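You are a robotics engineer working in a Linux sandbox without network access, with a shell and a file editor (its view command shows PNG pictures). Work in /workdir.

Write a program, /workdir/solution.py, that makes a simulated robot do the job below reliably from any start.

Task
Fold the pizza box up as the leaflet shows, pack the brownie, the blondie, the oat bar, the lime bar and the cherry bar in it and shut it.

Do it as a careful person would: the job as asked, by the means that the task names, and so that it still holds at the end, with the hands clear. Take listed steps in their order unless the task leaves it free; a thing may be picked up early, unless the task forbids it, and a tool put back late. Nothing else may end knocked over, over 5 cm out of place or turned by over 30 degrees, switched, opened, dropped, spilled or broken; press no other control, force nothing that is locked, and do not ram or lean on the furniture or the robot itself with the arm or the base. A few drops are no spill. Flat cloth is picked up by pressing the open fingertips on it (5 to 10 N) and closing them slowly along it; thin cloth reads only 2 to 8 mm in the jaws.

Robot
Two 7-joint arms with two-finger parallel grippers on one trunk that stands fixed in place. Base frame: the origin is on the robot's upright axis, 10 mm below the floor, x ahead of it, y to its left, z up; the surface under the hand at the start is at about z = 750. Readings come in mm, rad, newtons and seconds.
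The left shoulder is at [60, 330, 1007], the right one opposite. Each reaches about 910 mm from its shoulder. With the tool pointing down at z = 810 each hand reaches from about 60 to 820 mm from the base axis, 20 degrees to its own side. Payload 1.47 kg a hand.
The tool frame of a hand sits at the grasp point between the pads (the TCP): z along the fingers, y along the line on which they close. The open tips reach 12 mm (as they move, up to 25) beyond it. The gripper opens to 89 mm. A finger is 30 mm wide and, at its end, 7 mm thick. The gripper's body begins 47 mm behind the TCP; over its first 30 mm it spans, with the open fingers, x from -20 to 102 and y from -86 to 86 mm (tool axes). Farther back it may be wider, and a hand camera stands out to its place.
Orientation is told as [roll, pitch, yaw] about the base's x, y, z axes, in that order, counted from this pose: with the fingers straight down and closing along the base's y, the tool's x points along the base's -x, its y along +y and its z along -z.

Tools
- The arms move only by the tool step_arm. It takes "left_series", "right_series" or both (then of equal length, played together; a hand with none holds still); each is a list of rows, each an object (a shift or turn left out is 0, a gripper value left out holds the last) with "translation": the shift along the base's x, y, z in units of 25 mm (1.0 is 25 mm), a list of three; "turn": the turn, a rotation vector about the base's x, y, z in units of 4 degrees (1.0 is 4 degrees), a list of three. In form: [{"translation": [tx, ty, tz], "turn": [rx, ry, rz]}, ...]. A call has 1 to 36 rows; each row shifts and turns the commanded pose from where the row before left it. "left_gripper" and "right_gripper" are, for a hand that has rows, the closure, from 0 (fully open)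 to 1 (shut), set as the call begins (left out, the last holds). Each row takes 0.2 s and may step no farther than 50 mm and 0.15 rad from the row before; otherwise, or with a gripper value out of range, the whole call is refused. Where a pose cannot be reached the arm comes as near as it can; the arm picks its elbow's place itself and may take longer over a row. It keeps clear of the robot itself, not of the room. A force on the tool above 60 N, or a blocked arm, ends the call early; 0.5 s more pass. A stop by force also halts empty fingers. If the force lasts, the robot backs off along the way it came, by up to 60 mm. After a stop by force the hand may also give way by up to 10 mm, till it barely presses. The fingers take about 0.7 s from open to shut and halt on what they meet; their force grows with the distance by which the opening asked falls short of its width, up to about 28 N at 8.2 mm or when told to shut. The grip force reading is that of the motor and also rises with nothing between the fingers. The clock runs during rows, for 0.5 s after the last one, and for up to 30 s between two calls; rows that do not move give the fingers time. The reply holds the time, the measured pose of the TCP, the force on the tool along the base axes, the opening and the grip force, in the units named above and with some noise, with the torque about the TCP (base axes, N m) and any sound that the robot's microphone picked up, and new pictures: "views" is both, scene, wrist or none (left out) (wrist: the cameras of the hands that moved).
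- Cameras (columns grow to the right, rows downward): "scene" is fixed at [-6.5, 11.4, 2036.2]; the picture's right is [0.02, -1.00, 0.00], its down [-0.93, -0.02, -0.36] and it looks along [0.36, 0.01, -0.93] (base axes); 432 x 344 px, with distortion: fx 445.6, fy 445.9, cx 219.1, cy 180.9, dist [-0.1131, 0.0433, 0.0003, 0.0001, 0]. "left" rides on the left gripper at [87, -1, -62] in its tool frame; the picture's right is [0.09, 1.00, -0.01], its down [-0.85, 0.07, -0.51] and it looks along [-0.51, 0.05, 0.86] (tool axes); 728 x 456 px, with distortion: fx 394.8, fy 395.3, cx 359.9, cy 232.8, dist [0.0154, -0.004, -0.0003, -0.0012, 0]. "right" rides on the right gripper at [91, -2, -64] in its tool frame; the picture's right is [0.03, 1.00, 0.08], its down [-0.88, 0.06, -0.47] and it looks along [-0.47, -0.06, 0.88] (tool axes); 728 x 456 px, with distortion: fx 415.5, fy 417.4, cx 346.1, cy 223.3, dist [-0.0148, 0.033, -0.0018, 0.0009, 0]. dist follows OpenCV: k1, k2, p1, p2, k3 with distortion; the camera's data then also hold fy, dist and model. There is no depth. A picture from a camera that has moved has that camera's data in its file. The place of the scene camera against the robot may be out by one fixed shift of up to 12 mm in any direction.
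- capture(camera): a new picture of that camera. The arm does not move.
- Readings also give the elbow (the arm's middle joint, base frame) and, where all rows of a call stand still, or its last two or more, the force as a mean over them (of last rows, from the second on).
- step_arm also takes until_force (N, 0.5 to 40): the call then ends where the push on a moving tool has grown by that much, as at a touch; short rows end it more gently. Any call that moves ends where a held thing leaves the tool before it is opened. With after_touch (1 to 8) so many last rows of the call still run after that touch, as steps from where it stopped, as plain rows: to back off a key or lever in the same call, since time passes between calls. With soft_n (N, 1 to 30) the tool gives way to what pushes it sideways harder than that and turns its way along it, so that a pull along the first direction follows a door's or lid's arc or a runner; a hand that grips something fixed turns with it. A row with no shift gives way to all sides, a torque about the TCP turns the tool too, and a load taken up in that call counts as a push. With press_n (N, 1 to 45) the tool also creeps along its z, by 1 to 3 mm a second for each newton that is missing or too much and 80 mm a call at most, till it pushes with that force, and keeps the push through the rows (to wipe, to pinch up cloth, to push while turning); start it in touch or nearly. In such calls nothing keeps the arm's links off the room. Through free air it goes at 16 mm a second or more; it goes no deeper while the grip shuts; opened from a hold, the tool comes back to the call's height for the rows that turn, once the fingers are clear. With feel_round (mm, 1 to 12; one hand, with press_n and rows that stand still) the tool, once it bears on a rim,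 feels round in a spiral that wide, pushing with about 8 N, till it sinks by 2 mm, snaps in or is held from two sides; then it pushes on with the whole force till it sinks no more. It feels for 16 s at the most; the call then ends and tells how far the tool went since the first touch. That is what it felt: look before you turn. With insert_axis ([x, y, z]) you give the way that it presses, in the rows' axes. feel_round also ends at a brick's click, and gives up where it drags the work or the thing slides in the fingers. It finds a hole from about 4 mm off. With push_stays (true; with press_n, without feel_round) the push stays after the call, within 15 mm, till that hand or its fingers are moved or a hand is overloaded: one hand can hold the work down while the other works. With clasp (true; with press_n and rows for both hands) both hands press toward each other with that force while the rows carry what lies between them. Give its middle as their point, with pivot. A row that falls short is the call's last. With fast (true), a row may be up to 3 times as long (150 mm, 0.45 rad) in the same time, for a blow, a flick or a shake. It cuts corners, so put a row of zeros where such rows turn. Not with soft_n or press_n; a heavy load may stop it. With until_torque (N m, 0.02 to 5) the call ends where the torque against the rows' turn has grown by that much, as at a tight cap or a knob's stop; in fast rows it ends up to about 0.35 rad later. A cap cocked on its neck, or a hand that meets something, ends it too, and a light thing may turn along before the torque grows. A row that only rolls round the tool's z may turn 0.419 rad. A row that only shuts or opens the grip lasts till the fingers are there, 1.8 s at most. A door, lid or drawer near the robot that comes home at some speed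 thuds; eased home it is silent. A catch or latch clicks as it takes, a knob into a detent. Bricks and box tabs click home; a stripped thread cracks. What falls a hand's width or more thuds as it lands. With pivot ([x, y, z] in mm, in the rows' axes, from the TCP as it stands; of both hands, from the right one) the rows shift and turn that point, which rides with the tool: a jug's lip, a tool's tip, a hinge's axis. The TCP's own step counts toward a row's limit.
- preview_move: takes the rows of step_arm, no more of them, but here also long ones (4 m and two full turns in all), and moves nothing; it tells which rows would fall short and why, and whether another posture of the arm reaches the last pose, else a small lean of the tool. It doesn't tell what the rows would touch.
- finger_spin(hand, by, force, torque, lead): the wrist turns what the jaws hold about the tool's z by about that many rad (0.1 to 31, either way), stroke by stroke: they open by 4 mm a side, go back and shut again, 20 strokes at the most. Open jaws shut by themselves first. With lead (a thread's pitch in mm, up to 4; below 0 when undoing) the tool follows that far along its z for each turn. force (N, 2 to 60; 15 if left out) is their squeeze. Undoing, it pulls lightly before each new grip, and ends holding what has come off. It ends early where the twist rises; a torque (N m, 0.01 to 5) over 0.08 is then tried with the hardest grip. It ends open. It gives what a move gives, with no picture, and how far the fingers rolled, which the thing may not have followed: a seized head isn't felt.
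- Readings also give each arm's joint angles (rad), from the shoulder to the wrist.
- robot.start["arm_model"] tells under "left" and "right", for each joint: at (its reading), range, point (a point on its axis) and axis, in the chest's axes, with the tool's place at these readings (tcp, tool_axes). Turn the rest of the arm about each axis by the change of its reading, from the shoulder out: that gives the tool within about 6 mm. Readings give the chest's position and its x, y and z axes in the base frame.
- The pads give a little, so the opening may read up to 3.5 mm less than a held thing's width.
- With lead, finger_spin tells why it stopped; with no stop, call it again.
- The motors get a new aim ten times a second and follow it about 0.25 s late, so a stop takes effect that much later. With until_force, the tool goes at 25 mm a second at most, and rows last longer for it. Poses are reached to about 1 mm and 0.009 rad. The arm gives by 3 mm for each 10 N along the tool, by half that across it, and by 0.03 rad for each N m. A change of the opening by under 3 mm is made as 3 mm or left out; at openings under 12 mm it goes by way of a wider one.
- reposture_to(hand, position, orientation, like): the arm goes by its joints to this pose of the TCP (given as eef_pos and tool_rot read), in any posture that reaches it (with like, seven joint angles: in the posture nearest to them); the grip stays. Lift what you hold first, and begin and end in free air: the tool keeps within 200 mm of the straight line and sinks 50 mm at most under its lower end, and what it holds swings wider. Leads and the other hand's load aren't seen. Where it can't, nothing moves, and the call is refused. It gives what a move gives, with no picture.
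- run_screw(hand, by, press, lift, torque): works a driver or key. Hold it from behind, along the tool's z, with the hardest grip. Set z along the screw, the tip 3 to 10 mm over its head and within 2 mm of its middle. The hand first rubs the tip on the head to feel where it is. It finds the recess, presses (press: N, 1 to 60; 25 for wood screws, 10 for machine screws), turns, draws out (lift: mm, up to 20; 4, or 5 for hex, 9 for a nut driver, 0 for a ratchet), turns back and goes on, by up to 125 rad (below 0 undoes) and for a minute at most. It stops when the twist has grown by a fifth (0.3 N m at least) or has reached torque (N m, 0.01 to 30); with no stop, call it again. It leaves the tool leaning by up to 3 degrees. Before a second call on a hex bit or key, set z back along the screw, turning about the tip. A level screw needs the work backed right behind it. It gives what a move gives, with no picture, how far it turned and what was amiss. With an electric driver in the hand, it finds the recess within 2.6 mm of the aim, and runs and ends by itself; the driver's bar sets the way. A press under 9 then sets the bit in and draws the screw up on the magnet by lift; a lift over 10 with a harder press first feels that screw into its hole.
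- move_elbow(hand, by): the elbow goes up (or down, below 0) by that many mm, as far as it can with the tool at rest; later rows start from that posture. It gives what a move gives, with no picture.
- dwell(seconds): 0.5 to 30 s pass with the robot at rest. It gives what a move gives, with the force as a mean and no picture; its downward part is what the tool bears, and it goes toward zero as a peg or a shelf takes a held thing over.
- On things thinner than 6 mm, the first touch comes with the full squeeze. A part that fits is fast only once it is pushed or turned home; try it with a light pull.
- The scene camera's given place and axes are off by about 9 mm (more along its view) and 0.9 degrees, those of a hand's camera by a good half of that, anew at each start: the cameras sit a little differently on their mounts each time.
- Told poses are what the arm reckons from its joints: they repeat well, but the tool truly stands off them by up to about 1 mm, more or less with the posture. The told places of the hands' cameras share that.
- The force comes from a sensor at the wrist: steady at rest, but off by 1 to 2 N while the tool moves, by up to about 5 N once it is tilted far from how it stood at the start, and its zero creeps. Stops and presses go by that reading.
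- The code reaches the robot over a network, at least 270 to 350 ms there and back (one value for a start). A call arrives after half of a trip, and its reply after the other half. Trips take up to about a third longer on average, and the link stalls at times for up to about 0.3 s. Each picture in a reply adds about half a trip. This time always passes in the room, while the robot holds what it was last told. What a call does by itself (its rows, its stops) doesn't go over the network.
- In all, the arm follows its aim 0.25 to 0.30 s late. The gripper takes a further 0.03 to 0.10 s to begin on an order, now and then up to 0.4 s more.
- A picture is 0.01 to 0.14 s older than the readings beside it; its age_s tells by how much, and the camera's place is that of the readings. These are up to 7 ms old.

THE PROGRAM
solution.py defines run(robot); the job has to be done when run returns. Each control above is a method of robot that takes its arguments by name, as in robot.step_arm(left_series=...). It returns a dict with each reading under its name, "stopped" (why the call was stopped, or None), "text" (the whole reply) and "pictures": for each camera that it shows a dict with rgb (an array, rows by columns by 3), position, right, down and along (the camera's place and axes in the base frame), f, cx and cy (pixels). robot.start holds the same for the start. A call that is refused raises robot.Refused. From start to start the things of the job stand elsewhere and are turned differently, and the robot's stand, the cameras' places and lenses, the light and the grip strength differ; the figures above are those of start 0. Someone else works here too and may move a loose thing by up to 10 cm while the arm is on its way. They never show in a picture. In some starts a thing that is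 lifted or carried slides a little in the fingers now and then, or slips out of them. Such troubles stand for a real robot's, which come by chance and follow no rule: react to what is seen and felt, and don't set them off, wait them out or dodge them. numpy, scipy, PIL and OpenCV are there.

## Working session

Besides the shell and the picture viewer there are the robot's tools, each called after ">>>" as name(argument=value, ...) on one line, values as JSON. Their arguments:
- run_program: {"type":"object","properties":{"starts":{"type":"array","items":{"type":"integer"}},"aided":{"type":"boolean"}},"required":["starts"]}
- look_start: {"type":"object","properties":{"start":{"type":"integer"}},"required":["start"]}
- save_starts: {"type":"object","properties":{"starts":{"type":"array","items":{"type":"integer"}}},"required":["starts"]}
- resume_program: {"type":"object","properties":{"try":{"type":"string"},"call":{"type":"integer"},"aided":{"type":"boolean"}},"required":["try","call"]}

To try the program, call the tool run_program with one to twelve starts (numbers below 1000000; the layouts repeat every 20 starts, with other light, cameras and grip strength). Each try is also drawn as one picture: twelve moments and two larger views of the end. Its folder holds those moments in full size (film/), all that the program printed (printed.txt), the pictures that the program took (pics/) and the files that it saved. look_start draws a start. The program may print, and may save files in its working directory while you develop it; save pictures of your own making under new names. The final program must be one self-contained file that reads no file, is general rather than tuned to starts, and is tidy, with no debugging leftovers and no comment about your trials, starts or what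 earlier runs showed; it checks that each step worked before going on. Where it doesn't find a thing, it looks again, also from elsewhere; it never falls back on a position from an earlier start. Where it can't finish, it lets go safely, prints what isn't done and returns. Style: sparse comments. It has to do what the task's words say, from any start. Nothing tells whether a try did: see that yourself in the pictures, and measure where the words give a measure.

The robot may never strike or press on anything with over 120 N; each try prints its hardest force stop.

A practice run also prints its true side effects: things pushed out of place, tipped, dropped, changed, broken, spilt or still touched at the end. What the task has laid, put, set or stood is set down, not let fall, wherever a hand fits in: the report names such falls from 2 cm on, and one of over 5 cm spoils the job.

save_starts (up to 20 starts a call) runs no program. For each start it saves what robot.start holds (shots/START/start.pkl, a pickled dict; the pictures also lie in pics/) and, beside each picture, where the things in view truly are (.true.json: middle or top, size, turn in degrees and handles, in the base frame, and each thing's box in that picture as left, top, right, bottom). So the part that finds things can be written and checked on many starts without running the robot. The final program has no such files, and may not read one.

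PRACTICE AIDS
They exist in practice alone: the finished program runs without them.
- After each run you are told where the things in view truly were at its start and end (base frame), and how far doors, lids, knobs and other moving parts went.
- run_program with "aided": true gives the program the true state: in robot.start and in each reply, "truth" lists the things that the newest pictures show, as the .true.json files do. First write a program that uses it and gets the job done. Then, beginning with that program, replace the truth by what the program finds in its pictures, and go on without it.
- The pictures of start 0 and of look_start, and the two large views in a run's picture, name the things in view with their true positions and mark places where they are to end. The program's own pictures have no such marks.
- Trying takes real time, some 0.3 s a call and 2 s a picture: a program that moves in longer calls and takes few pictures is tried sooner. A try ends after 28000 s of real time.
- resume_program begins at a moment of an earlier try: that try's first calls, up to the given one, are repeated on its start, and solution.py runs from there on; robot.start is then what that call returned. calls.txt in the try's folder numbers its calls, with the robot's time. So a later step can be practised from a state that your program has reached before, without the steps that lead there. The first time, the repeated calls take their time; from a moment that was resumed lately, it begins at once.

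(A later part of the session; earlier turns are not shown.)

>>> run_program(starts=[32,42,21,59,5,13], aided=true)

```text
start 32: the program ran to its end; ended at 1233 s after 608 calls; force stops 0; side effects: none; picture: runs/112_start32/film.png
truly, at the start (base frame, mm): pizza box middle [392.0, -59.0, 735.0], turned 177.0 degrees; brownie middle [580.0, 125.0, 757.0], turned 120.0 degrees; pizza box inside top [391.0, -60.0, 737.0], turned 177.0 degrees; blondie middle [631.0, -26.0, 757.0], turned -138.0 degrees; oat bar middle [608.0, 39.0, 756.0], turned -92.0 degrees; lime bar middle [553.0, 210.0, 757.0], turned 129.0 degrees; cherry bar middle [652.0, -105.0, 757.0], turned -38.0 degrees; pizza box back wall middle [385.0, -174.0, 735.0], turned to -0.0 degrees (shut 90.0, open 0.0); pizza box left back ear middle [495.0, -180.0, 735.0], turned to 0.0 degrees (shut 90.0, open 0.0); pizza box lid middle [379.0, -285.0, 735.0], turned to 0.0 degrees (shut 90.0, open 0.0); pizza box left lid wing middle [479.0, -293.0, 735.0], turned to 0.0 degrees (shut 90.0, open 0.0); pizza box left side middle [502.0, -65.0, 735.0], turned to 0.0 degrees (shut 90.0, open 0.0); pizza box right back ear middle [275.0, -168.0, 735.0], turned to 0.0 degrees (shut 90.0, open 0.0); pizza box right lid wing middle [278.0, -282.0, 735.0], turned to 0.0 degrees (shut 90.0, open 0.0); pizza box inner wall middle [401.0, 111.0, 735.0], turned to 0.0 degrees (shut 90.0, open 0.0); pizza box wall top middle [399.0, 84.0, 735.0], turned to -0.0 degrees (shut 90.0, open 0.0)
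truly, at the end (base frame, mm): pizza box middle [387.0, 29.0, 735.0], turned 180.0 degrees; pizza box inside top [387.0, 27.0, 737.0], turned 180.0 degrees; pizza box wall top middle [387.0, 118.0, 783.0], turned to 94.7 degrees (shut 90.0, open 0.0); pizza box front wall middle [387.0, 121.0, 759.0], turned to 89.5 degrees (shut 90.0, open 0.0); pizza box inner wall middle [387.0, 114.0, 759.0], turned to 85.6 degrees (shut 90.0, open 0.0); pizza box lid flap middle [387.0, 110.0, 757.0], turned to 83.7 degrees (shut 90.0, open 0.0); pizza box lid middle [387.0, 22.0, 780.0], turned to 94.6 degrees (shut 90.0, open 0.0); pizza box right lid wing middle [308.0, 25.0, 761.0], turned to 100.5 degrees (shut 90.0, open 0.0); pizza box right side middle [301.0, 29.0, 759.0], turned to 91.1 degrees (shut 90.0, open 0.0); pizza box left lid wing middle [465.0, 24.0, 761.0], turned to 100.6 degrees (shut 90.0, open 0.0); pizza box left side middle [473.0, 29.0, 759.0], turned to 91.6 degrees (shut 90.0, open 0.0); pizza box back wall middle [387.0, -64.0, 759.0], turned to 87.6 degrees (shut 90.0, open 0.0); marble slab middle [613.0, 40.0, 740.0], turned -74.0 degrees
truly, parts that move: pizza box back wall turns from 90 (shut) to 0 (open) degrees: -0 at the start, -0.3 to 90.7 on the way, 87.6 at the end; pizza box left back ear turns from 90 (shut) to 0 (open) degrees: 0 at the start, -78.9 to 170.9 on the way, 90.2 at the end; pizza box lid turns from 90 (shut) to 0 (open) degrees: 0 at the start, -0.5 to 94.6 on the way, 94.6 at the end; pizza box left lid wing turns from 90 (shut) to 0 (open) degrees: 0 at the start, 0 to 172 on the way, 100.6 at the end; pizza box left side turns from 90 (shut) to 0 (open) degrees: 0 at the start, 0 to 161.7 on the way, 91.6 at the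 end; pizza box right back ear turns from 90 (shut) to 0 (open) degrees: 0 at the start, -78.9 to 172 on the way, 90.1 at the end; pizza box right lid wing turns from 90 (shut) to 0 (open) degrees: 0 at the start, 0 to 172 on the way, 100.5 at the end; pizza box inner wall turns from 90 (shut) to 0 (open) degrees: 0 at the start, 0 to 106.6 on the way, 85.6 at the end
DONE

start 42: the program ran to its end; ended at 1276 s after 591 calls; force stops 0; side effects: none; picture: runs/112_start42/film.png
truly, at the start (base frame, mm): pizza box middle [469.0, -78.0, 736.0], turned 33.0 degrees; brownie middle [740.0, -176.0, 758.0], turned -33.0 degrees; pizza box inside top [468.0, -76.0, 738.0], turned 33.0 degrees; blondie middle [679.0, 179.0, 758.0], turned 122.0 degrees; oat bar middle [708.0, 3.0, 758.0], turned 78.0 degrees; lime bar middle [697.0, 80.0, 757.0], turned -48.0 degrees; cherry bar middle [718.0, -89.0, 757.0], turned 27.0 degrees; pizza box left front ear middle [441.0, -237.0, 736.0], turned to -0.0 degrees (shut 90.0, open 0.0); pizza box wall top middle [548.0, -197.0, 736.0], turned to -0.0 degrees (shut 90.0, open 0.0); pizza box inner wall middle [562.0, -220.0, 736.0], turned to -0.0 degrees (shut 90.0, open 0.0); pizza box front wall middle [532.0, -174.0, 736.0], turned to -0.0 degrees (shut 90.0, open 0.0); pizza box left side middle [376.0, -139.0, 736.0], turned to 0.0 degrees (shut 90.0, open 0.0); pizza box right front ear middle [626.0, -115.0, 736.0], turned to -0.0 degrees (shut 90.0, open 0.0); pizza box right lid wing middle [426.0, 169.0, 736.0], turned to 0.0 degrees (shut 90.0, open 0.0); pizza box right side middle [561.0, -17.0, 736.0], turned to 0.0 degrees (shut 90.0, open 0.0); pizza box lid middle [344.0, 111.0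, 736.0], turned to 0.0 degrees (shut 90.0, open 0.0)
truly, at the end (base frame, mm): pizza box inside top [440.0, -37.0, 738.0], turned 10.0 degrees; pizza box wall top middle [455.0, -125.0, 784.0], turned to 93.7 degrees (shut 90.0, open 0.0); pizza box front wall middle [456.0, -129.0, 761.0], turned to 89.4 degrees (shut 90.0, open 0.0); pizza box inner wall middle [455.0, -122.0, 760.0], turned to 85.4 degrees (shut 90.0, open 0.0); pizza box lid flap middle [454.0, -117.0, 758.0], turned to 85.1 degrees (shut 90.0, open 0.0); pizza box lid middle [439.0, -31.0, 781.0], turned to 94.6 degrees (shut 90.0, open 0.0); pizza box left lid wing middle [362.0, -47.0, 763.0], turned to 100.9 degrees (shut 90.0, open 0.0); pizza box left side middle [355.0, -53.0, 761.0], turned to 91.2 degrees (shut 90.0, open 0.0); pizza box right lid wing middle [517.0, -20.0, 763.0], turned to 100.6 degrees (shut 90.0, open 0.0); pizza box right side middle [525.0, -24.0, 761.0], turned to 91.5 degrees (shut 90.0, open 0.0); pizza box back wall middle [425.0, 53.0, 761.0], turned to 87.6 degrees (shut 90.0, open 0.0); marble slab middle [708.0, -5.0, 741.0], turned -80.0 degrees; pulp strainer middle [508.0, -554.0, 748.0], turned -118.0 degrees
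truly, parts that move: pizza box left front ear turns from 90 (shut) to 0 (open) degrees: -0 at the start, -78.9 to 170.7 on the way, 89.6 at the end; pizza box wall top turns from 90 (shut) to 0 (open) degrees: -0 at the start, -0 to 95 on the way, 93.7 at the end; pizza box inner wall turns from 90 (shut) to 0 (open) degrees: -0 at the start, -0 to 109 on the way, 85.4 at the end; pizza box front wall turns from 90 (shut) to 0 (open) degrees: -0 at the start, -0 to 91.4 on the way, 89.4 at the end; pizza box left side turns from 90 (shut) to 0 (open) degrees: 0 at the start, -0.6 to 161.2 on the way, 91.2 at the end; pizza box right front ear turns from 90 (shut) to 0 (open) degrees: -0 at the start, -78.9 to 170.5 on the way, 89.6 at the end; pizza box right lid wing turns from 90 (shut) to 0 (open) degrees: 0 at the start, 0 to 171.9 on the way, 100.6 at the end; pizza box right side turns from 90 (shut) to 0 (open) degrees: 0 at the start, 0 to 161.7 on the way, 91.5 at the end
DONE

start 21: the program ran to its end; ended at 1271 s after 626 calls; force stops 0; side effects: none; picture: runs/112_start21/film.png
truly, at the start (base frame, mm): pizza box middle [460.0, -171.0, 744.0], turned 29.0 degrees; brownie middle [628.0, -67.0, 766.0], turned 58.0 degrees; pizza box inside top [459.0, -169.0, 745.0], turned 29.0 degrees; blondie middle [602.0, 72.0, 765.0], turned 26.0 degrees; oat bar middle [655.0, -141.0, 765.0], turned 152.0 degrees; lime bar middle [612.0, 2.0, 766.0], turned 169.0 degrees; cherry bar middle [575.0, 146.0, 766.0], turned 109.0 degrees; pizza box right lid wing middle [438.0, 79.0, 744.0], turned to 0.0 degrees (shut 90.0, open 0.0); pizza box lid flap middle [300.0, 121.0, 744.0], turned to 0.0 degrees (shut 90.0, open 0.0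); pizza box lid middle [351.0, 28.0, 744.0], turned to 0.0 degrees (shut 90.0, open 0.0); pizza box left side middle [362.0, -224.0, 744.0], turned to 0.0 degrees (shut 90.0, open 0.0); pizza box back wall middle [404.0, -69.0, 744.0], turned to -0.0 degrees (shut 90.0, open 0.0); pizza box right back ear middle [501.0, -17.0, 744.0], turned to 0.0 degrees (shut 90.0, open 0.0); pizza box front wall middle [515.0, -272.0, 744.0], turned to -0.0 degrees (shut 90.0, open 0.0); pizza box left back ear middle [307.0, -123.0, 744.0], turned to 0.0 degrees (shut 90.0, open 0.0); pizza box left front ear middle [419.0, -327.0, 744.0], turned to -0.0 degrees (shut 90.0, open 0.0)
truly, at the end (base frame, mm): pizza box inside top [372.0, -112.0, 745.0], turned 3.0 degrees; pizza box wall top middle [377.0, -202.0, 792.0], turned to 94.5 degrees (shut 90.0, open 0.0); pizza box front wall middle [377.0, -205.0, 768.0], turned to 89.4 degrees (shut 90.0, open 0.0); pizza box inner wall middle [376.0, -198.0, 768.0], turned to 84.6 degrees (shut 90.0, open 0.0); pizza box lid flap middle [376.0, -194.0, 766.0], turned to 85.2 degrees (shut 90.0, open 0.0); pizza box lid middle [372.0, -107.0, 789.0], turned to 94.5 degrees (shut 90.0, open 0.0); pizza box right lid wing middle [451.0, -105.0, 770.0], turned to 100.6 degrees (shut 90.0, open 0.0); pizza box left lid wing middle [294.0, -113.0, 770.0], turned to 100.7 degrees (shut 90.0, open 0.0); pizza box right side middle [458.0, -109.0, 768.0], turned to 91.6 degrees (shut 90.0, open 0.0); pizza box left side middle [286.0, -118.0, 768.0], turned to 90.8 degrees (shut 90.0, open 0.0); pizza box back wall middle [368.0, -21.0, 768.0], turned to 87.7 degrees (shut 90.0, open 0.0); pulp strainer middle [399.0, -541.0, 755.0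], turned -63.0 degrees; marble slab middle [614.0, 9.0, 749.0], turned -76.0 degrees
truly, parts that move: pizza box right lid wing turns from 90 (shut) to 0 (open) degrees: 0 at the start, 0 to 172 on the way, 100.6 at the end; pizza box lid flap turns from 90 (shut) to 0 (open) degrees: 0 at the start, 0 to 98.9 on the way, 85.2 at the end; pizza box lid turns from 90 (shut) to 0 (open) degrees: 0 at the start, -0.6 to 94.5 on the way, 94.5 at the end; pizza box left side turns from 90 (shut) to 0 (open) degrees: 0 at the start, 0 to 161.2 on the way, 90.8 at the end; pizza box back wall turns from 90 (shut) to 0 (open) degrees: -0 at the start, -0.2 to 90.8 on the way, 87.7 at the end; pizza box right back ear turns from 90 (shut) to 0 (open) degrees: 0 at the start, -78.9 to 170.8 on the way, 92.4 at the end; pizza box front wall turns from 90 (shut) to 0 (open) degrees: -0 at the start, -0.3 to 91.3 on the way, 89.4 at the end; pizza box left back ear turns from 90 (shut) to 0 (open) degrees: 0 at the start, -78.9 to 172 on the way, 91.9 at the end
DONE

start 59: the program ran to its end; ended at 1285 s after 627 calls; force stops 1, the hardest at 60 N; side effects: none; picture: runs/112_start59/film.png
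truly, at the start (base frame, mm): pizza box middle [533.0, -1.0, 732.0], turned -1.0 degrees; brownie middle [764.0, -23.0, 754.0], turned 59.0 degrees; pizza box inside top [533.0, 1.0, 734.0], turned -1.0 degrees; blondie middle [750.0, -201.0, 753.0], turned 141.0 degrees; oat bar middle [764.0, -105.0, 753.0], turned -43.0 degrees; lime bar middle [766.0, 156.0, 753.0], turned 101.0 degrees; cherry bar middle [763.0, 57.0, 753.0], turned 147.0 degrees; pizza box left lid wing middle [438.0, 231.0, 732.0], turned to 0.0 degrees (shut 90.0, open 0.0); pizza box left back ear middle [425.0, 117.0, 732.0], turned to 0.0 degrees (shut 90.0, open 0.0); pizza box lid middle [538.0, 226.0, 732.0], turned to 0.0 degrees (shut 90.0, open 0.0); pizza box left front ear middle [420.0, -115.0, 732.0], turned to -0.0 degrees (shut 90.0, open 0.0); pizza box back wall middle [536.0, 115.0, 732.0], turned to -0.0 degrees (shut 90.0, open 0.0); pizza box inner wall middle [529.0, -171.0, 732.0], turned to 0.0 degrees (shut 90.0, open 0.0); pizza box wall top middle [530.0, -144.0, 732.0], turned to -0.0 degrees (shut 90.0, open 0.0); pizza box front wall middle [530.0, -116.0, 732.0], turned to -0.0 degrees (shut 90.0, open 0.0); pizza box lid flap middle [541.0, 331.0, 732.0], turned to 0.0 degrees (shut 90.0, open 0.0)
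truly, at the end (base frame, mm): pizza box middle [467.0, -9.0, 732.0], turned 6.0 degrees; pizza box inside top [467.0, -7.0, 734.0], turned 6.0 degrees; pizza box wall top middle [476.0, -97.0, 780.0], turned to 94.2 degrees (shut 90.0, open 0.0); pizza box front wall middle [476.0, -100.0, 756.0], turned to 89.4 degrees (shut 90.0, open 0.0); pizza box inner wall middle [475.0, -93.0, 756.0], turned to 85.0 degrees (shut 90.0, open 0.0); pizza box lid flap middle [475.0, -89.0, 754.0], turned to 85.0 degrees (shut 90.0, open 0.0); pizza box lid middle [466.0, -2.0, 777.0], turned to 94.6 degrees (shut 90.0, open 0.0); pizza box left lid wing middle [388.0, -13.0, 758.0], turned to 100.4 degrees (shut 90.0, open 0.0); pizza box right lid wing middle [544.0, 4.0, 758.0], turned to 100.5 degrees (shut 90.0, open 0.0); pizza box left side middle [381.0, -18.0, 756.0], turned to 91.2 degrees (shut 90.0, open 0.0); pizza box right side middle [552.0, 0.0, 756.0], turned to 91.4 degrees (shut 90.0, open 0.0); pizza box back wall middle [457.0, 83.0, 756.0], turned to 87.6 degrees (shut 90.0, open 0.0); marble slab middle [759.0, -17.0, 736.0], turned -90.0 degrees; pulp strainer middle [487.0, -492.0, 743.0], turned -49.0 degrees
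truly, parts that move: pizza box left lid wing turns from 90 (shut) to 0 (open) degrees: 0 at the start, -0.3 to 171.8 on the way, 100.4 at the end; pizza box left back ear turns from 90 (shut) to 0 (open) degrees: 0 at the start, -78.9 to 170.6 on the way, 89.8 at the end; pizza box lid turns from 90 (shut) to 0 (open) degrees: 0 at the start, -0.1 to 94.6 on the way, 94.6 at the end; pizza box left front ear turns from 90 (shut) to 0 (open) degrees: -0 at the start, -78.9 to 172 on the way, 89.6 at the end; pizza box back wall turns from 90 (shut) to 0 (open) degrees: -0 at the start, -0.2 to 90.7 on the way, 87.6 at the end; pizza box inner wall turns from 90 (shut) to 0 (open) degrees: 0 at the start, 0 to 109.1 on the way, 85 at the end; pizza box wall top turns from 90 (shut) to 0 (open) degrees: -0 at the start, -0 to 97.7 on the way, 94.2 at the end; pizza box front wall turns from 90 (shut) to 0 (open) degrees: -0 at the start, -0 to 91.3 on the way, 89.4 at the end
FAILED lock_front 0 Failure('the inner wall did not reach its slots')
DONE

start 5: the program ran to its end; ended at 1324 s after 636 calls; force stops 0; side effects: none; picture: runs/112_start5/film.png
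truly, at the start (base frame, mm): pizza box middle [408.0, -58.0, 739.0], turned 2.0 degrees; brownie middle [610.0, 66.0, 762.0], turned 61.0 degrees; pizza box inside top [408.0, -56.0, 741.0], turned 2.0 degrees; blondie middle [625.0, 136.0, 761.0], turned -109.0 degrees; oat bar middle [617.0, -12.0, 762.0], turned 44.0 degrees; lime bar middle [610.0, -92.0, 761.0], turned -44.0 degrees; cherry bar middle [609.0, -167.0, 761.0], turned 113.0 degrees; pizza box right front ear middle [522.0, -172.0, 739.0], turned to -0.0 degrees (shut 90.0, open 0.0); pizza box inner wall middle [413.0, -228.0, 739.0], turned to 0.0 degrees (shut 90.0, open 0.0); pizza box lid middle [402.0, 169.0, 739.0], turned to 0.0 degrees (shut 90.0, open 0.0); pizza box wall top middle [412.0, -201.0, 739.0], turned to -0.0 degrees (shut 90.0, open 0.0); pizza box right lid wing middle [503.0, 174.0, 739.0], turned to 0.0 degrees (shut 90.0, open 0.0); pizza box front wall middle [411.0, -173.0, 739.0], turned to -0.0 degrees (shut 90.0, open 0.0); pizza box back wall middle [405.0, 58.0, 739.0], turned to -0.0 degrees (shut 90.0, open 0.0); pizza box lid flap middle [399.0, 274.0, 739.0], turned to 0.0 degrees (shut 90.0, open 0.0); pizza box right back ear middle [515.0, 61.0, 739.0], turned to 0.0 degrees (shut 90.0, open 0.0)
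truly, at the end (base frame, mm): pizza box inside top [399.0, -33.0, 741.0], turned -2.0 degrees; pizza box wall top middle [396.0, -123.0, 787.0], turned to 94.0 degrees (shut 90.0, open 0.0); pizza box front wall middle [396.0, -126.0, 763.0], turned to 89.4 degrees (shut 90.0, open 0.0); pizza box inner wall middle [396.0, -119.0, 763.0], turned to 85.2 degrees (shut 90.0, open 0.0); pizza box lid flap middle [397.0, -115.0, 761.0], turned to 85.1 degrees (shut 90.0, open 0.0); pizza box lid middle [399.0, -27.0, 784.0], turned to 94.6 degrees (shut 90.0, open 0.0); pizza box left lid wing middle [321.0, -28.0, 765.0], turned to 100.8 degrees (shut 90.0, open 0.0); pizza box right lid wing middle [478.0, -32.0, 765.0], turned to 100.6 degrees (shut 90.0, open 0.0); pizza box left side middle [313.0, -32.0, 763.0], turned to 91.0 degrees (shut 90.0, open 0.0); pizza box right side middle [485.0, -37.0, 763.0], turned to 91.6 degrees (shut 90.0, open 0.0); pizza box back wall middle [402.0, 58.0, 763.0], turned to 87.6 degrees (shut 90.0, open 0.0); marble slab middle [617.0, -17.0, 744.0], turned -91.0 degrees; box leaflet middle [803.0, -53.0, 870.0], turned -94.0 degrees
truly, parts that move: pizza box right front ear turns from 90 (shut) to 0 (open) degrees: -0 at the start, -78.9 to 170.7 on the way, 89.6 at the end; pizza box inner wall turns from 90 (shut) to 0 (open) degrees: 0 at the start, 0 to 109.2 on the way, 85.2 at the end; pizza box lid turns from 90 (shut) to 0 (open) degrees: 0 at the start, -0.5 to 94.6 on the way, 94.6 at the end; pizza box wall top turns from 90 (shut) to 0 (open) degrees: -0 at the start, -0 to 95 on the way, 94 at the end; pizza box right lid wing turns from 90 (shut) to 0 (open) degrees: 0 at the start, 0 to 171.6 on the way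, 100.6 at the end; pizza box front wall turns from 90 (shut) to 0 (open) degrees: -0 at the start, -0 to 91.2 on the way, 89.4 at the end; pizza box back wall turns from 90 (shut) to 0 (open) degrees: -0 at the start, -0.2 to 90.8 on the way, 87.6 at the end; pizza box lid flap turns from 90 (shut) to 0 (open) degrees: 0 at the start, 0 to 97.1 on the way, 85.1 at the end
FAILED pack_bar 0 Failure('stopped in row 6 (left hand): the held thing left the tool; the commanded pose is now the measured on
DONE

start 13: the program ran to its end; ended at 1247 s after 595 calls; force stops 0; side effects: none; picture: runs/112_start13/film.png
truly, at the start (base frame, mm): pizza box middle [380.0, -63.0, 732.0], turned -5.0 degrees; brownie middle [650.0, 147.0, 754.0], turned -28.0 degrees; pizza box inside top [380.0, -61.0, 733.0], turned -5.0 degrees; blondie middle [621.0, -104.0, 753.0], turned -115.0 degrees; oat bar middle [628.0, -31.0, 754.0], turned -113.0 degrees; lime bar middle [638.0, 56.0, 753.0], turned -81.0 degrees; cherry bar middle [610.0, -183.0, 753.0], turned -163.0 degrees; pizza box right front ear middle [480.0, -190.0, 732.0], turned to -0.0 degrees (shut 90.0, open 0.0); pizza box wall top middle [368.0, -206.0, 732.0], turned to -0.0 degrees (shut 90.0, open 0.0); pizza box inner wall middle [365.0, -233.0, 732.0], turned to 0.0 degrees (shut 90.0, open 0.0); pizza box front wall middle [370.0, -179.0, 732.0], turned to -0.0 degrees (shut 90.0, open 0.0); pizza box right side middle [490.0, -73.0, 732.0], turned to 0.0 degrees (shut 90.0, open 0.0); pizza box right lid wing middle [500.0, 157.0, 732.0], turned to 0.0 degrees (shut 90.0, open 0.0); pizza box lid middle [400.0, 162.0, 732.0], turned to 0.0 degrees (shut 90.0, open 0.0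); pizza box back wall middle [390.0, 52.0, 732.0], turned to -0.0 degrees (shut 90.0, open 0.0); pizza box right back ear middle [500.0, 42.0, 732.0], turned to 0.0 degrees (shut 90.0, open 0.0)
truly, at the end (base frame, mm): pizza box inside top [403.0, -49.0, 733.0], turned 0.0 degrees; pizza box wall top middle [402.0, -139.0, 780.0], turned to 94.0 degrees (shut 90.0, open 0.0); pizza box front wall middle [402.0, -143.0, 756.0], turned to 89.4 degrees (shut 90.0, open 0.0); pizza box inner wall middle [402.0, -136.0, 756.0], turned to 85.2 degrees (shut 90.0, open 0.0); pizza box lid flap middle [402.0, -131.0, 754.0], turned to 85.0 degrees (shut 90.0, open 0.0); pizza box lid middle [403.0, -44.0, 777.0], turned to 94.6 degrees (shut 90.0, open 0.0); pizza box right lid wing middle [481.0, -47.0, 758.0], turned to 100.8 degrees (shut 90.0, open 0.0); pizza box left lid wing middle [324.0, -46.0, 758.0], turned to 100.7 degrees (shut 90.0, open 0.0); pizza box right side middle [488.0, -51.0, 756.0], turned to 91.5 degrees (shut 90.0, open 0.0); pizza box left side middle [316.0, -50.0, 756.0], turned to 91.0 degrees (shut 90.0, open 0.0); pizza box back wall middle [403.0, 42.0, 756.0], turned to 87.6 degrees (shut 90.0, open 0.0); pulp strainer middle [409.0, -485.0, 743.0], turned -59.0 degrees; marble slab middle [632.0, -19.0, 736.0], turned -98.0 degrees
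truly, parts that move: pizza box right front ear turns from 90 (shut) to 0 (open) degrees: -0 at the start, -78.9 to 171.4 on the way, 89.6 at the end; pizza box wall top turns from 90 (shut) to 0 (open) degrees: -0 at the start, -0 to 95 on the way, 94 at the end; pizza box inner wall turns from 90 (shut) to 0 (open) degrees: 0 at the start, 0 to 108.8 on the way, 85.2 at the end; pizza box front wall turns from 90 (shut) to 0 (open) degrees: -0 at the start, -0 to 91.3 on the way, 89.4 at the end; pizza box right side turns from 90 (shut) to 0 (open) degrees: 0 at the start, 0 to 161.7 on the way, 91.5 at the end; pizza box right lid wing turns from 90 (shut) to 0 (open) degrees: 0 at the start, 0 to 172 on the way, 100.8 at the end; pizza box lid turns from 90 (shut) to 0 (open) degrees: 0 at the start, 0 to 94.6 on the way, 94.6 at the end; pizza box back wall turns from 90 (shut) to 0 (open) degrees: -0 at the start, -0.2 to 90.7 on the way, 87.6 at the end
DONE
```

```bash
cd /workdir; for s in 32 42 21 59 5 13; do echo == $s; grep -n -i "nudged\|FAILED" runs/112_start$s/log.txt | cut -c1-200; done; ls runs/112_start59
```

```text
== 32
108:  nudged (array([0.2, 0.1]), np.float64(0.1))
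== 42
107:  nudged (array([-0.5,  0.2]), np.float64(-0.6))
== 21
114:  nudged (array([-1. , -0.6]), np.float64(-0.4))
== 59
43:FAILED Failure('the inner wall did not reach its slots') [] []
44:  failed [-50.7 -76.1   2.7] F[ 0 14  2] [-52.   50.6   4.1] F[ 2 -6 35] wt=72 
118:  nudged (array([-0.8, -0.5]), np.float64(0.1))
== 5
95:   grip 3.2:0.1   grip 1.9:1.0   grip 0.6:1.1   grip -0.7:1.3FAILED Failure('stopped in row 6 (left hand): the held thing left the tool; the commanded pose is now the measured one') [('pack_bar', 1
96:  failed [194.8  72.7  73.1] F[-1  0 -1]  
114:  nudged (array([ 0.7, -0.5]), np.float64(-0.0))
== 13
107:  nudged (array([ 0.1, -0.3]), np.float64(0.0))
calls.txt
film
film.png
log.txt
pics
printed.txt
rec.pkl
solution.py
```

```bash
cd /workdir && cat dev/core.py dev/main.py
```

```text
from contextlib import suppress
from functools import lru_cache
from itertools import product

import cv2
import numpy as np
from scipy.optimize import least_squares
from scipy.spatial.transform import Rotation

HANDS = ('left', 'right')
DOWN = np.diag([-1.0, 1.0, -1.0])
FULL_OPEN = 88.8
JOINT_GIVE = np.array([0.56, 0.95, 1.57, 1.41, 0.75, 1.03, 1.0]) * 1e-6  # rad per N mm


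def vec(*a):
    return np.array(a, float)


def sind(a):
    return np.sin(np.radians(a))


def cosd(a):
    return np.cos(np.radians(a))


def turn(v):
    """Rotation matrix of a rotation vector in degrees."""
    return cv2.Rodrigues(np.radians(np.asarray(v, float)))[0]


def wrap(a, period=360.0):
    return (a + period / 2) % period - period / 2


# A pose is [x, y, z, lean_x, lean_y, yaw]: the TCP, where the tool's top leans to, and its unwrapped yaw.
def axes_of(pose):
    return turn([-pose[4], pose[3], 0]) @ turn([0, 0, pose[5]]) @ DOWN


def tip_reach(opening):
    return np.sqrt(55.0 ** 2 - (opening / 2 - 8.9) ** 2) - 30.1


class Failure(Exception):
    pass


class Frame:
    """Table frame at a thing; with mirror -1 its y axis is flipped."""

    def __init__(self, x, y, z, yaw, mirror=1):
        self.origin, self.yaw, self.mirror = vec(x, y, z), yaw, mirror
        self.axes = turn([0, 0, yaw]) @ np.diag([1.0, mirror, 1.0])

    def world(self, p):
        return np.asarray(p, float) @ self.axes.T + self.origin

    def local(self, p):
        return (np.asarray(p, float) - self.origin) @ self.axes

    def pose(self, p, yaw=0.0, lean=(0, 0), off=(0, 0), opening=0.0):
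        """Pose that puts a fingertip point at p; off is that point's offset, in this frame, for an upright tool."""
        lean = self.axes[:2, :2] @ lean
        arm = turn([-lean[1], lean[0], 0]) @ self.axes @ vec(*off, -tip_reach(opening))
        return vec(*(self.world(p) - arm), *lean, self.yaw + self.mirror * yaw)


class Arms:
    def __init__(self, robot):
        self.robot = robot
        self.last, self.level = robot.start, 750.0
        self.aim = {h: self.measured(h) for h in HANDS}

    def measured(self, hand):
        m = Rotation.from_euler('xyz', self.last[hand + '_tool_rot']).as_matrix()
        up = m[:, 2]
        lean = up[:2] / max(np.hypot(*up[:2]), 1e-9) * np.degrees(np.arctan2(np.hypot(*up[:2]), up[2]))
        flat = turn([lean[1], -lean[0], 0]) @ m
        middle = 140 if hand == 'left' else -140
        yaw = middle + wrap(np.degrees(np.arctan2(flat[1, 0], flat[0, 0])) - middle)
        return vec(*self.last[hand + '_eef_pos'], *lean, yaw)

    def force(self, hand):
        return vec(*self.last[hand + '_wrist_force'])

    def opening(self, hand):
        return self.last[hand + '_opening']

    def tip(self, hand):
        pose = self.measured(hand)
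        return pose[:3] + axes_of(pose)[:, 2] * tip_reach(self.opening(hand))

    def chain(self, hand, angles):
        """The joints' points and axes, the TCP and the tool's axes at these joint angles."""
        model = self.robot.start['arm_model'][hand]
        spin, shift, points, axes = np.eye(3), vec(*self.robot.start['chest position']), [], []
        for point, axis, at, now in zip(model['point'], model['axis'], model['at'], angles):
            points.append(spin @ point + shift)
            axes.append(spin @ axis)
            joint = turn(axes[-1] * np.degrees(now - at))
            spin, shift = joint @ spin, joint @ (shift - points[-1]) + points[-1]
        return np.array(points), np.array(axes), spin @ model['tcp'] + shift, spin @ np.transpose(model['tool_axes'])

    def give(self, hand, force):
        """How far a force on the fingertips moves the hand off its aim, as a pose difference."""
        points, axes, tcp, _ = self.chain(hand, self.last[hand + '_joint angles'])
        jacobian = np.hstack([np.cross(axes, tcp - points), axes]).T
        load = np.r_[force, np.cross(axes_of(self.aim[hand])[:, 2] * 22, force)]
        d = jacobian @ (JOINT_GIVE * (load @ jacobian)) + load * vec(0.18, 0.18, 0.24, 3e-5, 3e-5, 3e-5)
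        return vec(*d[:3], *np.degrees([d[4], -d[3], d[5]]))

    def play(self, paths, openings=None, touch=False, **options):
        """Runs equally long lists of poses, one row each. Tells whether a wanted touch ended them."""
        count = len(next(iter(paths.values())))
        for first in range(0, count, 36):
            args = dict(options)
            for hand, path in paths.items():
                rows = []
                for pose in path[first:first + 36]:
                    spin = Rotation.from_matrix(axes_of(pose) @ axes_of(self.aim[hand]).T).as_rotvec(degrees=True)
                    rows.append({'translation': ((pose[:3] - self.aim[hand][:3]) / 25).tolist(),
                                 'turn': (spin / 4).tolist()})
                    self.aim[hand] = pose
                args[hand + '_series'] = rows
                if openings and openings.get(hand) is not None:
                    args[hand + '_gripper'] = float(np.clip(1 - openings[hand] / FULL_OPEN, 0, 1))
            self.last = self.robot.step_arm(**args)
            short = [h for h in paths if h + ' hand out of reach' in self.last['text']]
            self.aim.update({h: self.measured(h) for h in (HANDS if self.last['stopped'] else short)})
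            if touch and self.last['stopped']:
                return True
            if self.last['stopped'] or short:
                raise Failure(self.last['stopped'] or 'a pose is out of reach')
        return False

    def move(self, hand, *poses, opening=None, **options):
        return self.both(*[{hand: pose} for pose in poses], openings={hand: opening}, **options)

    def grip(self, hand, opening):
        for _ in range(4):
            if not self.move(hand, self.aim[hand], opening=opening, touch=True):
                return self.last[hand + '_grasp_force']
        raise Failure(self.last['stopped'])

    def bear(self, hand, force):
        """Corrects the aim of a hand that presses down, so that it does so with this force."""
        here = self.measured(hand)
        lag = here - self.aim[hand] + self.give(hand, vec(0, 0, force - self.force(hand)[2]))
        self.move(hand, here - lag * 33 / max(33, np.linalg.norm(lag[:3])), step=5)

    def settle(self, *hands):
        """Takes the free hands' small offsets from their aims out of the moves that follow."""
        self.aim.update({hand: self.measured(hand) for hand in hands})

    def both(self, *stations, step=40.0, openings=None, **options):
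        """Moves both hands in step through stations, each a dict of poses."""
        paths, here = {h: [] for h in stations[0]}, dict(self.aim)
        for station in stations:
            d = {h: station[h] - here[h] for h in paths}
            n = max(1, *(int(np.ceil(max(np.linalg.norm(v[:3]) / step, np.linalg.norm(v[3:]) / 7.5))) for v in d.values()))
            for h in paths:
                paths[h] += [here[h] + d[h] * i / n for i in range(1, n + 1)]
            here = station
        for earliest in (0, 6) * ('left' in paths):
            row = self.elbow_pause([self.aim['left']] + paths['left'], earliest)
            if row is not None:
                if self.play({h: path[:row] for h, path in paths.items()}, openings, **options):
                    return True
                paths = {h: path[row:] for h, path in paths.items()}
                with suppress(self.robot.Refused):
                    self.reposture('left', self.aim['left'])
        return self.play(paths, openings, **options)

    def elbow_pause(self, path, earliest):
        """The row in free air at which the left elbow has to be drawn in, if the path would swing it toward the wall."""
        q = vec(*self.last['left_joint angles'])
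        free = [row for row, pose in enumerate(path) if pose[2] > self.level + 108 and row >= earliest]
        for i, pose in enumerate(path if free else ()):
            points, axes, tcp, tool = self.chain('left', q)
            miss = np.r_[pose[:3] - tcp, Rotation.from_matrix(axes_of(pose) @ tool.T).as_rotvec()]
            q += miss @ np.linalg.pinv(np.hstack([np.cross(axes, tcp - points), axes]))
            if self.chain('left', q)[0][3, 1] > points[0, 1] + 25:
                return min(free, key=lambda row: abs(row - i))
        return None

    def azimuth(self, hand, p):
        d = p[:2] - self.shoulder(hand)
        return np.degrees(np.arctan2(d[1], d[0]))

    def shoulder(self, hand):
        return self.chain(hand, [0])[0][0, :2]

    def park(self, poses, opening):
        """Goes to high poses and raises the elbows, which wander as the hands move."""
        self.both(poses, openings=dict.fromkeys(HANDS, opening))
        for hand in HANDS:
            if abs(self.last[hand + '_joint angles'][2]) > 0.1:
                with suppress(self.robot.Refused):
                    self.reposture(hand, poses[hand])

    def reposture(self, hand, pose):
        """Goes to pose with the elbow up, and no farther left than the left shoulder."""
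        s, azimuth = (-1 if hand == 'left' else 1), self.azimuth(hand, pose)

        def misses(q):
            points, _, tcp, tool = self.chain(hand, q)
            out = max(0, points[3, 1] - self.shoulder('left')[1])
            return np.r_[(tcp - pose[:3]) / 30, 10 * (tool - axes_of(pose)).ravel(), q[2], out / 20, (q - guess) / 50]

        guess = vec(s * np.radians(azimuth), 0, 0, 1.9, 0, 1.2, np.radians(s * (azimuth - pose[5])) - np.pi)
        like = least_squares(misses, guess).x
        angles = Rotation.from_matrix(axes_of(pose) @ DOWN).as_euler('xyz')
        self.last = self.robot.reposture_to(hand=hand, position=pose[:3].tolist(), orientation=angles.tolist(), like=like.tolist())
        self.aim[hand] = pose


STEPS = [('find the box', 'survey'), ('crease the sides', 'crease_sides'), ('fold the sides up', 'fold_sides'),
         ('fold the ears in', 'fold_ears'), ('fold the front wall up', 'crease_front'), ('lock the inner wall', 'lock_front'),
         ('crease the wings', 'crease_wings'), ('fold the back wall up', 'raise_back'),
         ('fold the flap in', 'fold_flap'), ('fold the wings in', 'fold_wings'),
         *[(f'pack bar {i + 1}', 'pack_bar') for i in range(BARS)], ('shut the lid', 'shut_lid')]
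ATTEMPTS = 5


def carry_out(job, title, step):
    for attempt in range(ATTEMPTS):
        try:
            if attempt:
                job.recover(attempt)
            job.make_room()
            getattr(job, step)(attempt)
            return True
        except (Failure, job.robot.Refused) as error:
            print(f'{title}: {error}')
    return False


def run(robot):
    job = Job(robot)
    for i, (title, step) in enumerate(STEPS):
        if not carry_out(job, title, step):
            job.withdraw()
            print('Not done:', ', '.join(title for title, _ in STEPS[i:]))
            return
    print('The box is folded, packed and shut.')
```

```bash
cd /workdir && sed -n 1,290p dev/fold.py
```

```text
SIDES = (('near', -1), ('far', 1))
CREASED, UPRIGHT = 8, 80
ROLL_X = -50


def both_of(part):
    return [f'{at} {part}' for at, _ in SIDES]


def on_lid(back, fold, along, depth):
    """y and z of a point so far along the lid and inward from it, at these angles of the back wall and the lid."""
    c, s = cosd(back + fold), sind(back + fold)
    return vec(FLOOR_Y, CARD / 2) + (LID_Y - FLOOR_Y) * vec(cosd(back), sind(back)) + along * vec(c, s) + depth * vec(-s, c)


class Finger:
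    """Poses for a shut hand that works with its fingers' narrow side, on a line out from a hinge of the box."""

    def __init__(self, job, hand, hinge, out, yaw, length=0.0, aside=(0, 0)):
        self.job, self.hand, self.length, self.yaw = job, hand, length, yaw
        self.hinge, self.out, self.aside = vec(*hinge), vec(*out), vec(*aside)

    def at(self, distance, z, lean=0.0, push=(0, 0)):
        """The tip's inner edge so far out from the hinge; push is the force inward and downward."""
        box = self.job.box
        pose = box.pose((*(self.hinge + self.out * distance), z), self.yaw, self.out * lean + self.aside, -15 * self.out)
        give = self.give(push)
        return pose - give * 34 / max(34, np.linalg.norm(give[:3]))

    def give(self, push):
        return self.job.arms.give(self.hand, self.job.box.axes @ vec(*self.out * push[0], push[1]))

    def beside(self, z):
        return self.at(self.length + 5, z)

    def on_edge(self, angle, force, down=0.0, lean=2.0):
        """Presses the panel's cut edge toward the hinge, so that friction carries it up to this angle."""
        c, s, lift = cosd(angle), sind(angle), 5 * min(1, angle / 9)
        return self.at(self.length * c + 1.5 * s, 1.5 + self.length * s - 1.5 * c, -min(2 + angle, lean),
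                       (force * c + lift * s, force * s - lift * c + down))

    def on_face(self, angle, down=0.0):
        """Pushes the raised panel from outside."""
        c, s, radius = cosd(angle), sind(angle), self.length - 9.5
        if angle >= 90:
            return self.at(radius * c, 1.5 + radius * s, min((angle - 90) / 5, 8), (0, down))
        below, lean, push = (np.interp(angle, (12, 30, 50, 80), v) for v in ((8, 9, 12, 12), (2, 8, 6, 0), (15, 11, 5, 4)))
        return self.at(self.length * c + 1.5 * s, np.clip(self.length * s - below, 1.8, radius), lean, (push, 0))

    def sweep(self, start, end):
        return [self.on_face(t) for t in (12, 20, 30, 40, 50, 60, *range(75, 180, 15)) if start <= t <= end]

    def push(self):
        """The force with which the hand pushes inward and downward."""
        force = self.job.arms.force(self.hand) @ self.job.box.axes
        return vec(force[:2] @ self.out, force[2])


class Folding(Scene):
    top_is_creased = False

    def across(self, x, y, length=0.0):
        return Finger(self, self.front, (-x, y), (-1, 0), 0, length), Finger(self, self.rear, (x, y), (1, 0), 180, length)

    def from_front(self, y, length=0.0, x=0.0):
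        return Finger(self, self.front, (x, y), (0, -1), -270, length)

    def from_inside(self):
        return Finger(self, self.front, (ROLL_X, 0), (0, 1), -270)

    def from_rear(self, y, length=0.0, x=0.0):
        return Finger(self, self.rear, (x, y), (0, 1), 270, length)

    def together(self, fingers, poses, **options):
        paths = {finger.hand: poses(finger) for finger in fingers}
        return self.arms.both(*[dict(zip(paths, station)) for station in zip(*paths.values())], **options)

    def hover(self, fingers, *names, z=90):
        self.approach(lambda: {finger.hand: finger.beside(z) for finger in fingers}, *names)

    def inspect(self, *names):
        return self.approach(lambda: self.stations((0, -110, 130, -270), (0, 130, 130, 270)), *names)

    def lower(self, *fingers):
        """Brings the fingertips down beside the panels' edges."""
        self.together(fingers, lambda finger: [finger.beside(70), finger.beside(42)], step=20)
        self.together(fingers, lambda finger: [finger.beside(7)], until_force=6)
        self.arms.settle(*[finger.hand for finger in fingers])

    def press(self, finger, force, lean=10):
        z = CARD + 30 * sind(lean)
        self.arms.move(finger.hand, finger.at(0, 90, lean), finger.at(0, 60, lean))
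        self.arms.move(finger.hand, finger.at(0, z + 7, lean), step=12)
        self.arms.move(finger.hand, finger.at(0, z, lean, (0, 0.7 * force)), step=5)
        self.arms.bear(finger.hand, force)
        self.pin(finger.hand)

    def pin(self, hand):
        self.anchor = hand, self.box.local(self.arms.tip(hand))

    def follow(self):
        """Shifts the box's frame by as much as the finger that holds it down has been pushed aside."""
        hand, spot = self.anchor
        self.box.origin[:2] += (self.arms.tip(hand) - self.box.world(spot))[:2]

    def pry(self, panels, angle, force, holder=None):
        """Lifts flat panels by their edges and eases them back to where they rest, high enough for a finger to get under."""
        def station(t, share, down=0):
            poses = {panel.hand: panel.on_edge(t, share * force, down, lean) - share * sag[panel.hand] for panel in panels}
            return {**poses, holder.hand: rest - holder.give((share * force / 2, 0))} if holder else poses

        a, sag = self.arms, dict.fromkeys(HANDS, 0)
        self.together(panels, lambda panel: [panel.at(panel.length + 4, -1, -2), panel.on_edge(0, 0, 3), panel.on_edge(0, 5, 3)], step=4)
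        rest, top, lean = (a.aim[holder.hand], 0.9, 2) if holder else (None, 27 / force, 7)
        a.both(station(0, 1, 3), step=4)
        sag = {h: (a.measured(h) - a.aim[h] - a.give(h, a.force(h))) * (0, 0, 1, 0, 0, 0) for h in HANDS}
        self.note('loaded %s' % vec(sag[self.front][2], sag[self.rear][2]))
        a.both(*[station(t, np.interp(t, (12, 30), (1, top))) for t in [*np.linspace(0, angle, 17), angle, angle]],
               *[station(k * angle, top * np.interp(k, (0.45, 0.8), (0.45, 1))) for k in np.linspace(1, 0.45, 8)],
               station(0.42 * angle, 0), step=10)
        self.note('pry')
        self.together(panels, lambda panel: [panel.beside(8)], step=4)
        if holder:
            self.follow()

    def crease(self, part, x, y, length, angle):
        """Squeezes two flat panels up against each other. One that is creased already is stood up to back the other."""
        names, pair = both_of(part), self.across(x, y, length)
        self.hover(pair, *[name for name in names if self.folds[name]])
        creased = [panel for panel, name in zip(pair, names) if self.folds[name] > CREASED]
        if len(creased) == 2:
            return
        self.lower(*pair)
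        for panel in creased:
            self.together(pair, lambda finger: [finger.at(length + 2, 0.5, -1)], step=3)
            self.arms.move(panel.hand, *panel.sweep(12, 90), step=3)
            panel.length = 2
        self.folds.update(dict.fromkeys(names, 5))
        self.pry(pair, angle, min(46, *(32 / np.linalg.norm(panel.give((1, 0))[:3]) for panel in pair)))
        self.lift(*HANDS)
        self.hover(pair, *names)
        self.expect(names, CREASED)

    def fold_over(self, panel, holder, most, force):
        """Folds a raised panel far over and lets the crease set, since it springs back nearly half way."""
        a = self.arms
        a.both({holder.hand: holder.at(0, 120, 10), panel.hand: panel.at(panel.length + 7, 120, 3)})
        self.press(holder, 46)
        self.lower(panel)
        a.move(panel.hand, panel.at(panel.length + 6, 1.8, 2), *panel.sweep(12, 30), step=2)
        a.move(panel.hand, *panel.sweep(40, most - 5), panel.on_face(most, force), step=8)
        self.robot.dwell(seconds=3.5)
        self.note('flat')
        a.move(panel.hand, *panel.sweep(60, most - 5)[::-1], panel.at(30, 75), step=15)
        self.lift(*HANDS, z=120)

    def lift(self, *hands, z=90):
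        a = self.arms
        here = {hand: a.measured(hand) for hand in hands}
        a.both(here, {hand: here[hand] + vec(0, 0, max(0, z - self.box.local(a.tip(hand))[2]), 0, 0, 0) for hand in hands})
        a.settle(*hands)

    def stations(self, front, rear):
        return {self.front: self.box.pose(front[:3], front[3]), self.rear: self.box.pose(rear[:3], rear[3])}

    def regroup(self, front, rear):
        self.arms.park(self.stations(front, rear), 0)

    def glide(self, hold):
        """Moves the hands, in the poses that hold gives, along with the box to its goal."""
        start, frames, path = self.box, [], []
        for k in np.linspace(0, 1, int(apart(start, self.goal) / 20) + 2):
            self.box = Frame(*(start.origin + k * (self.goal.origin - start.origin)),
                             start.yaw + k * (self.goal.yaw - start.yaw), start.mirror)
            frames.append(self.box)
            path.append(hold())
        if self.arms.both(*path, touch=True, until_force=14):
            self.box = frames[np.argmin([np.linalg.norm(poses[self.front] - self.arms.aim[self.front]) for poses in path])]

    def slide_by_ends(self):
        ends = (Finger(self, self.front, (0, -192), (0, -1), -90), Finger(self, self.rear, (0, 351.5), (0, 1), 90))
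        self.regroup((0, -90, 170, -90), (0, 250, 170, 90))
        self.hover(ends)
        self.lower(*ends)
        self.together(ends, lambda end: [end.at(4, 0.4, -2), end.at(0, 0.4, -2, (5, 0))], step=3)
        self.glide(lambda: {end.hand: end.at(0, 0.4, -2, (5, 0)) for end in ends})
        self.together(ends, lambda end: [end.at(4, 1), end.at(5, 30)], step=8)
        self.hover(ends)

    def slide_by_wall(self):
        def hold(z=25):
            return {self.front: self.box.pose((-SIDE_X, -20, z), -270)}

        a = self.arms
        self.approach(lambda: {**hold(130), self.rear: self.box.pose((40, 170, 170), 270)})
        a.both(hold(62), openings={self.front: 30})
        a.both(hold(), until_force=5)
        a.grip(self.front, 0)
        self.glide(hold)
        a.grip(self.front, 30)
        a.both(hold(130))
        a.grip(self.front, 0)
        self.locate()

    def make_room(self):
        """Slides the box to where there is room to fold it, whenever it lies elsewhere."""
        for _ in range(3):
            if not self.goal or self.folds['back'] + self.folds['lid'] > 40 or apart(self.box, self.goal) < 14:
                return
            if self.front_is_flat():
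                self.slide_by_ends()
            else:
                self.slide_by_wall()
        if apart(self.box, self.goal) > 40:
            raise Failure('the box does not follow the fingers')

    def front_is_flat(self):
        return self.folds['front'] + self.folds['inner'] < 12

    def crease_sides(self, attempt):
        self.springy = both_of('side')
        self.regroup((-120, -110, 150, 0), (120, 170, 150, 180))
        self.crease('side', SIDE_X, 0, WALL, 46)

    def fold_sides(self, attempt):
        names, sides = both_of('side'), self.across(SIDE_X, 0, WALL)
        self.crease_sides(attempt)
        for (at, _), side, holder in zip(SIDES, sides, self.across(35, 0)[::-1]):
            self.fold_over(side, holder, 163, 27)
            self.folds.update({f'{at} side': 93, f'{at} front ear': -43, f'{at} back ear': -43})
        self.regroup((-130, -120, 130, -180), (60, 200, 130, 270))
        self.locate(*names)
        self.expect(names, UPRIGHT)
        self.folds.update(dict.fromkeys(names, 93))

    def turn_ear(self, hand, end, s):
        def pose(angle, z=9):
            normal = vec(s * cosd(angle), end * sind(angle))
            p = vec(s * SIDE_X, end * EAR_Y) + 40 * vec(-s * sind(angle), end * cosd(angle))
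            return self.box.pose((*(p + 16.5 * normal), z), end * np.clip(90 + s * (angle - 90), 12, 225))

        a = self.arms
        a.move(hand, pose(-70, 75))
        a.move(hand, pose(-70, 20), step=14)
        a.move(hand, pose(-50, 16), *[pose(t) for t in range(-30, 166, 15)], *[pose(172)] * 9)
        self.note('ear flat')
        a.move(hand, *[pose(t) for t in range(165, 74, -15)], pose(70, 75))

    def fold_ears(self, attempt):
        self.regroup((-130, -120, 130, -180), (60, 200, 130, 270))
        self.locate()
        for hand, holder, end, part in ((self.front, self.from_rear(65), -1, 'front ear'),
                                        (self.rear, self.from_front(-65), 1, 'back ear')):
            self.lift(hand)
            self.arms.move(hand, self.box.pose((-100, 170 * end, 90), 225 * end))
            self.press(holder, 40)
            for at, s in SIDES:
                self.turn_ear(hand, end, s)
                self.folds[f'{at} {part}'] = 95
        self.lift(self.front)
        self.regroup((0, -110, 130, -270), (0, 130, 130, 270))
        views, F = self.inspect()[:2], self.box
        for s, end in product((-1, 1), repeat=2):
            if contrast_across(views, F.world((45 * s, 86 * end, 45)), F.world((62 * s, 87 * end, 47)), 8 * F.axes[:, 1]) < 0.12:
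                raise Failure('an ear is not folded in')

    def square_sides(self):
        for _, s in SIDES[::-1]:
            self.arms.move(self.front, *[self.box.pose((s * x, -60, z), -270, off=(-6 * s, 0)) for x, z in (
                (108, 75), (108, 34), (92, 34), (86, 34), (86, 34), (100, 34), (100, 75))], step=20)
        self.folds.update(dict.fromkeys(both_of('side'), 92))

    def crease_front(self, attempt):
        """Creases the front wall by swinging the inner wall up."""
        a, hand, self.springy = self.arms, self.front, ['front']
        inner, wall, holder = self.from_front(TOP_Y, 53), self.from_front(-FLOOR_Y), self.from_rear(35)
        self.regroup((0, -110, 130, -270), (0, 130, 130, 270))
        if self.folds['front'] < 25:
            self.press(holder, 48)
            self.square_sides()
            self.hover([inner], z=100)
            self.pin(holder.hand)
            if self.front_is_flat():
                self.lower(inner)
                self.pry([inner], 44, 21, holder)
            arc = [wall.at(92 * cosd(t), 87 * sind(t), min(4 + t, 15)) for t in (4, 10, 16, 22, *range(30, 101, 10))]
            a.move(hand, wall.at(107, 5, 8), step=10)
            a.move(hand, *arc, *arc[-1:] * 8, step=10)
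```

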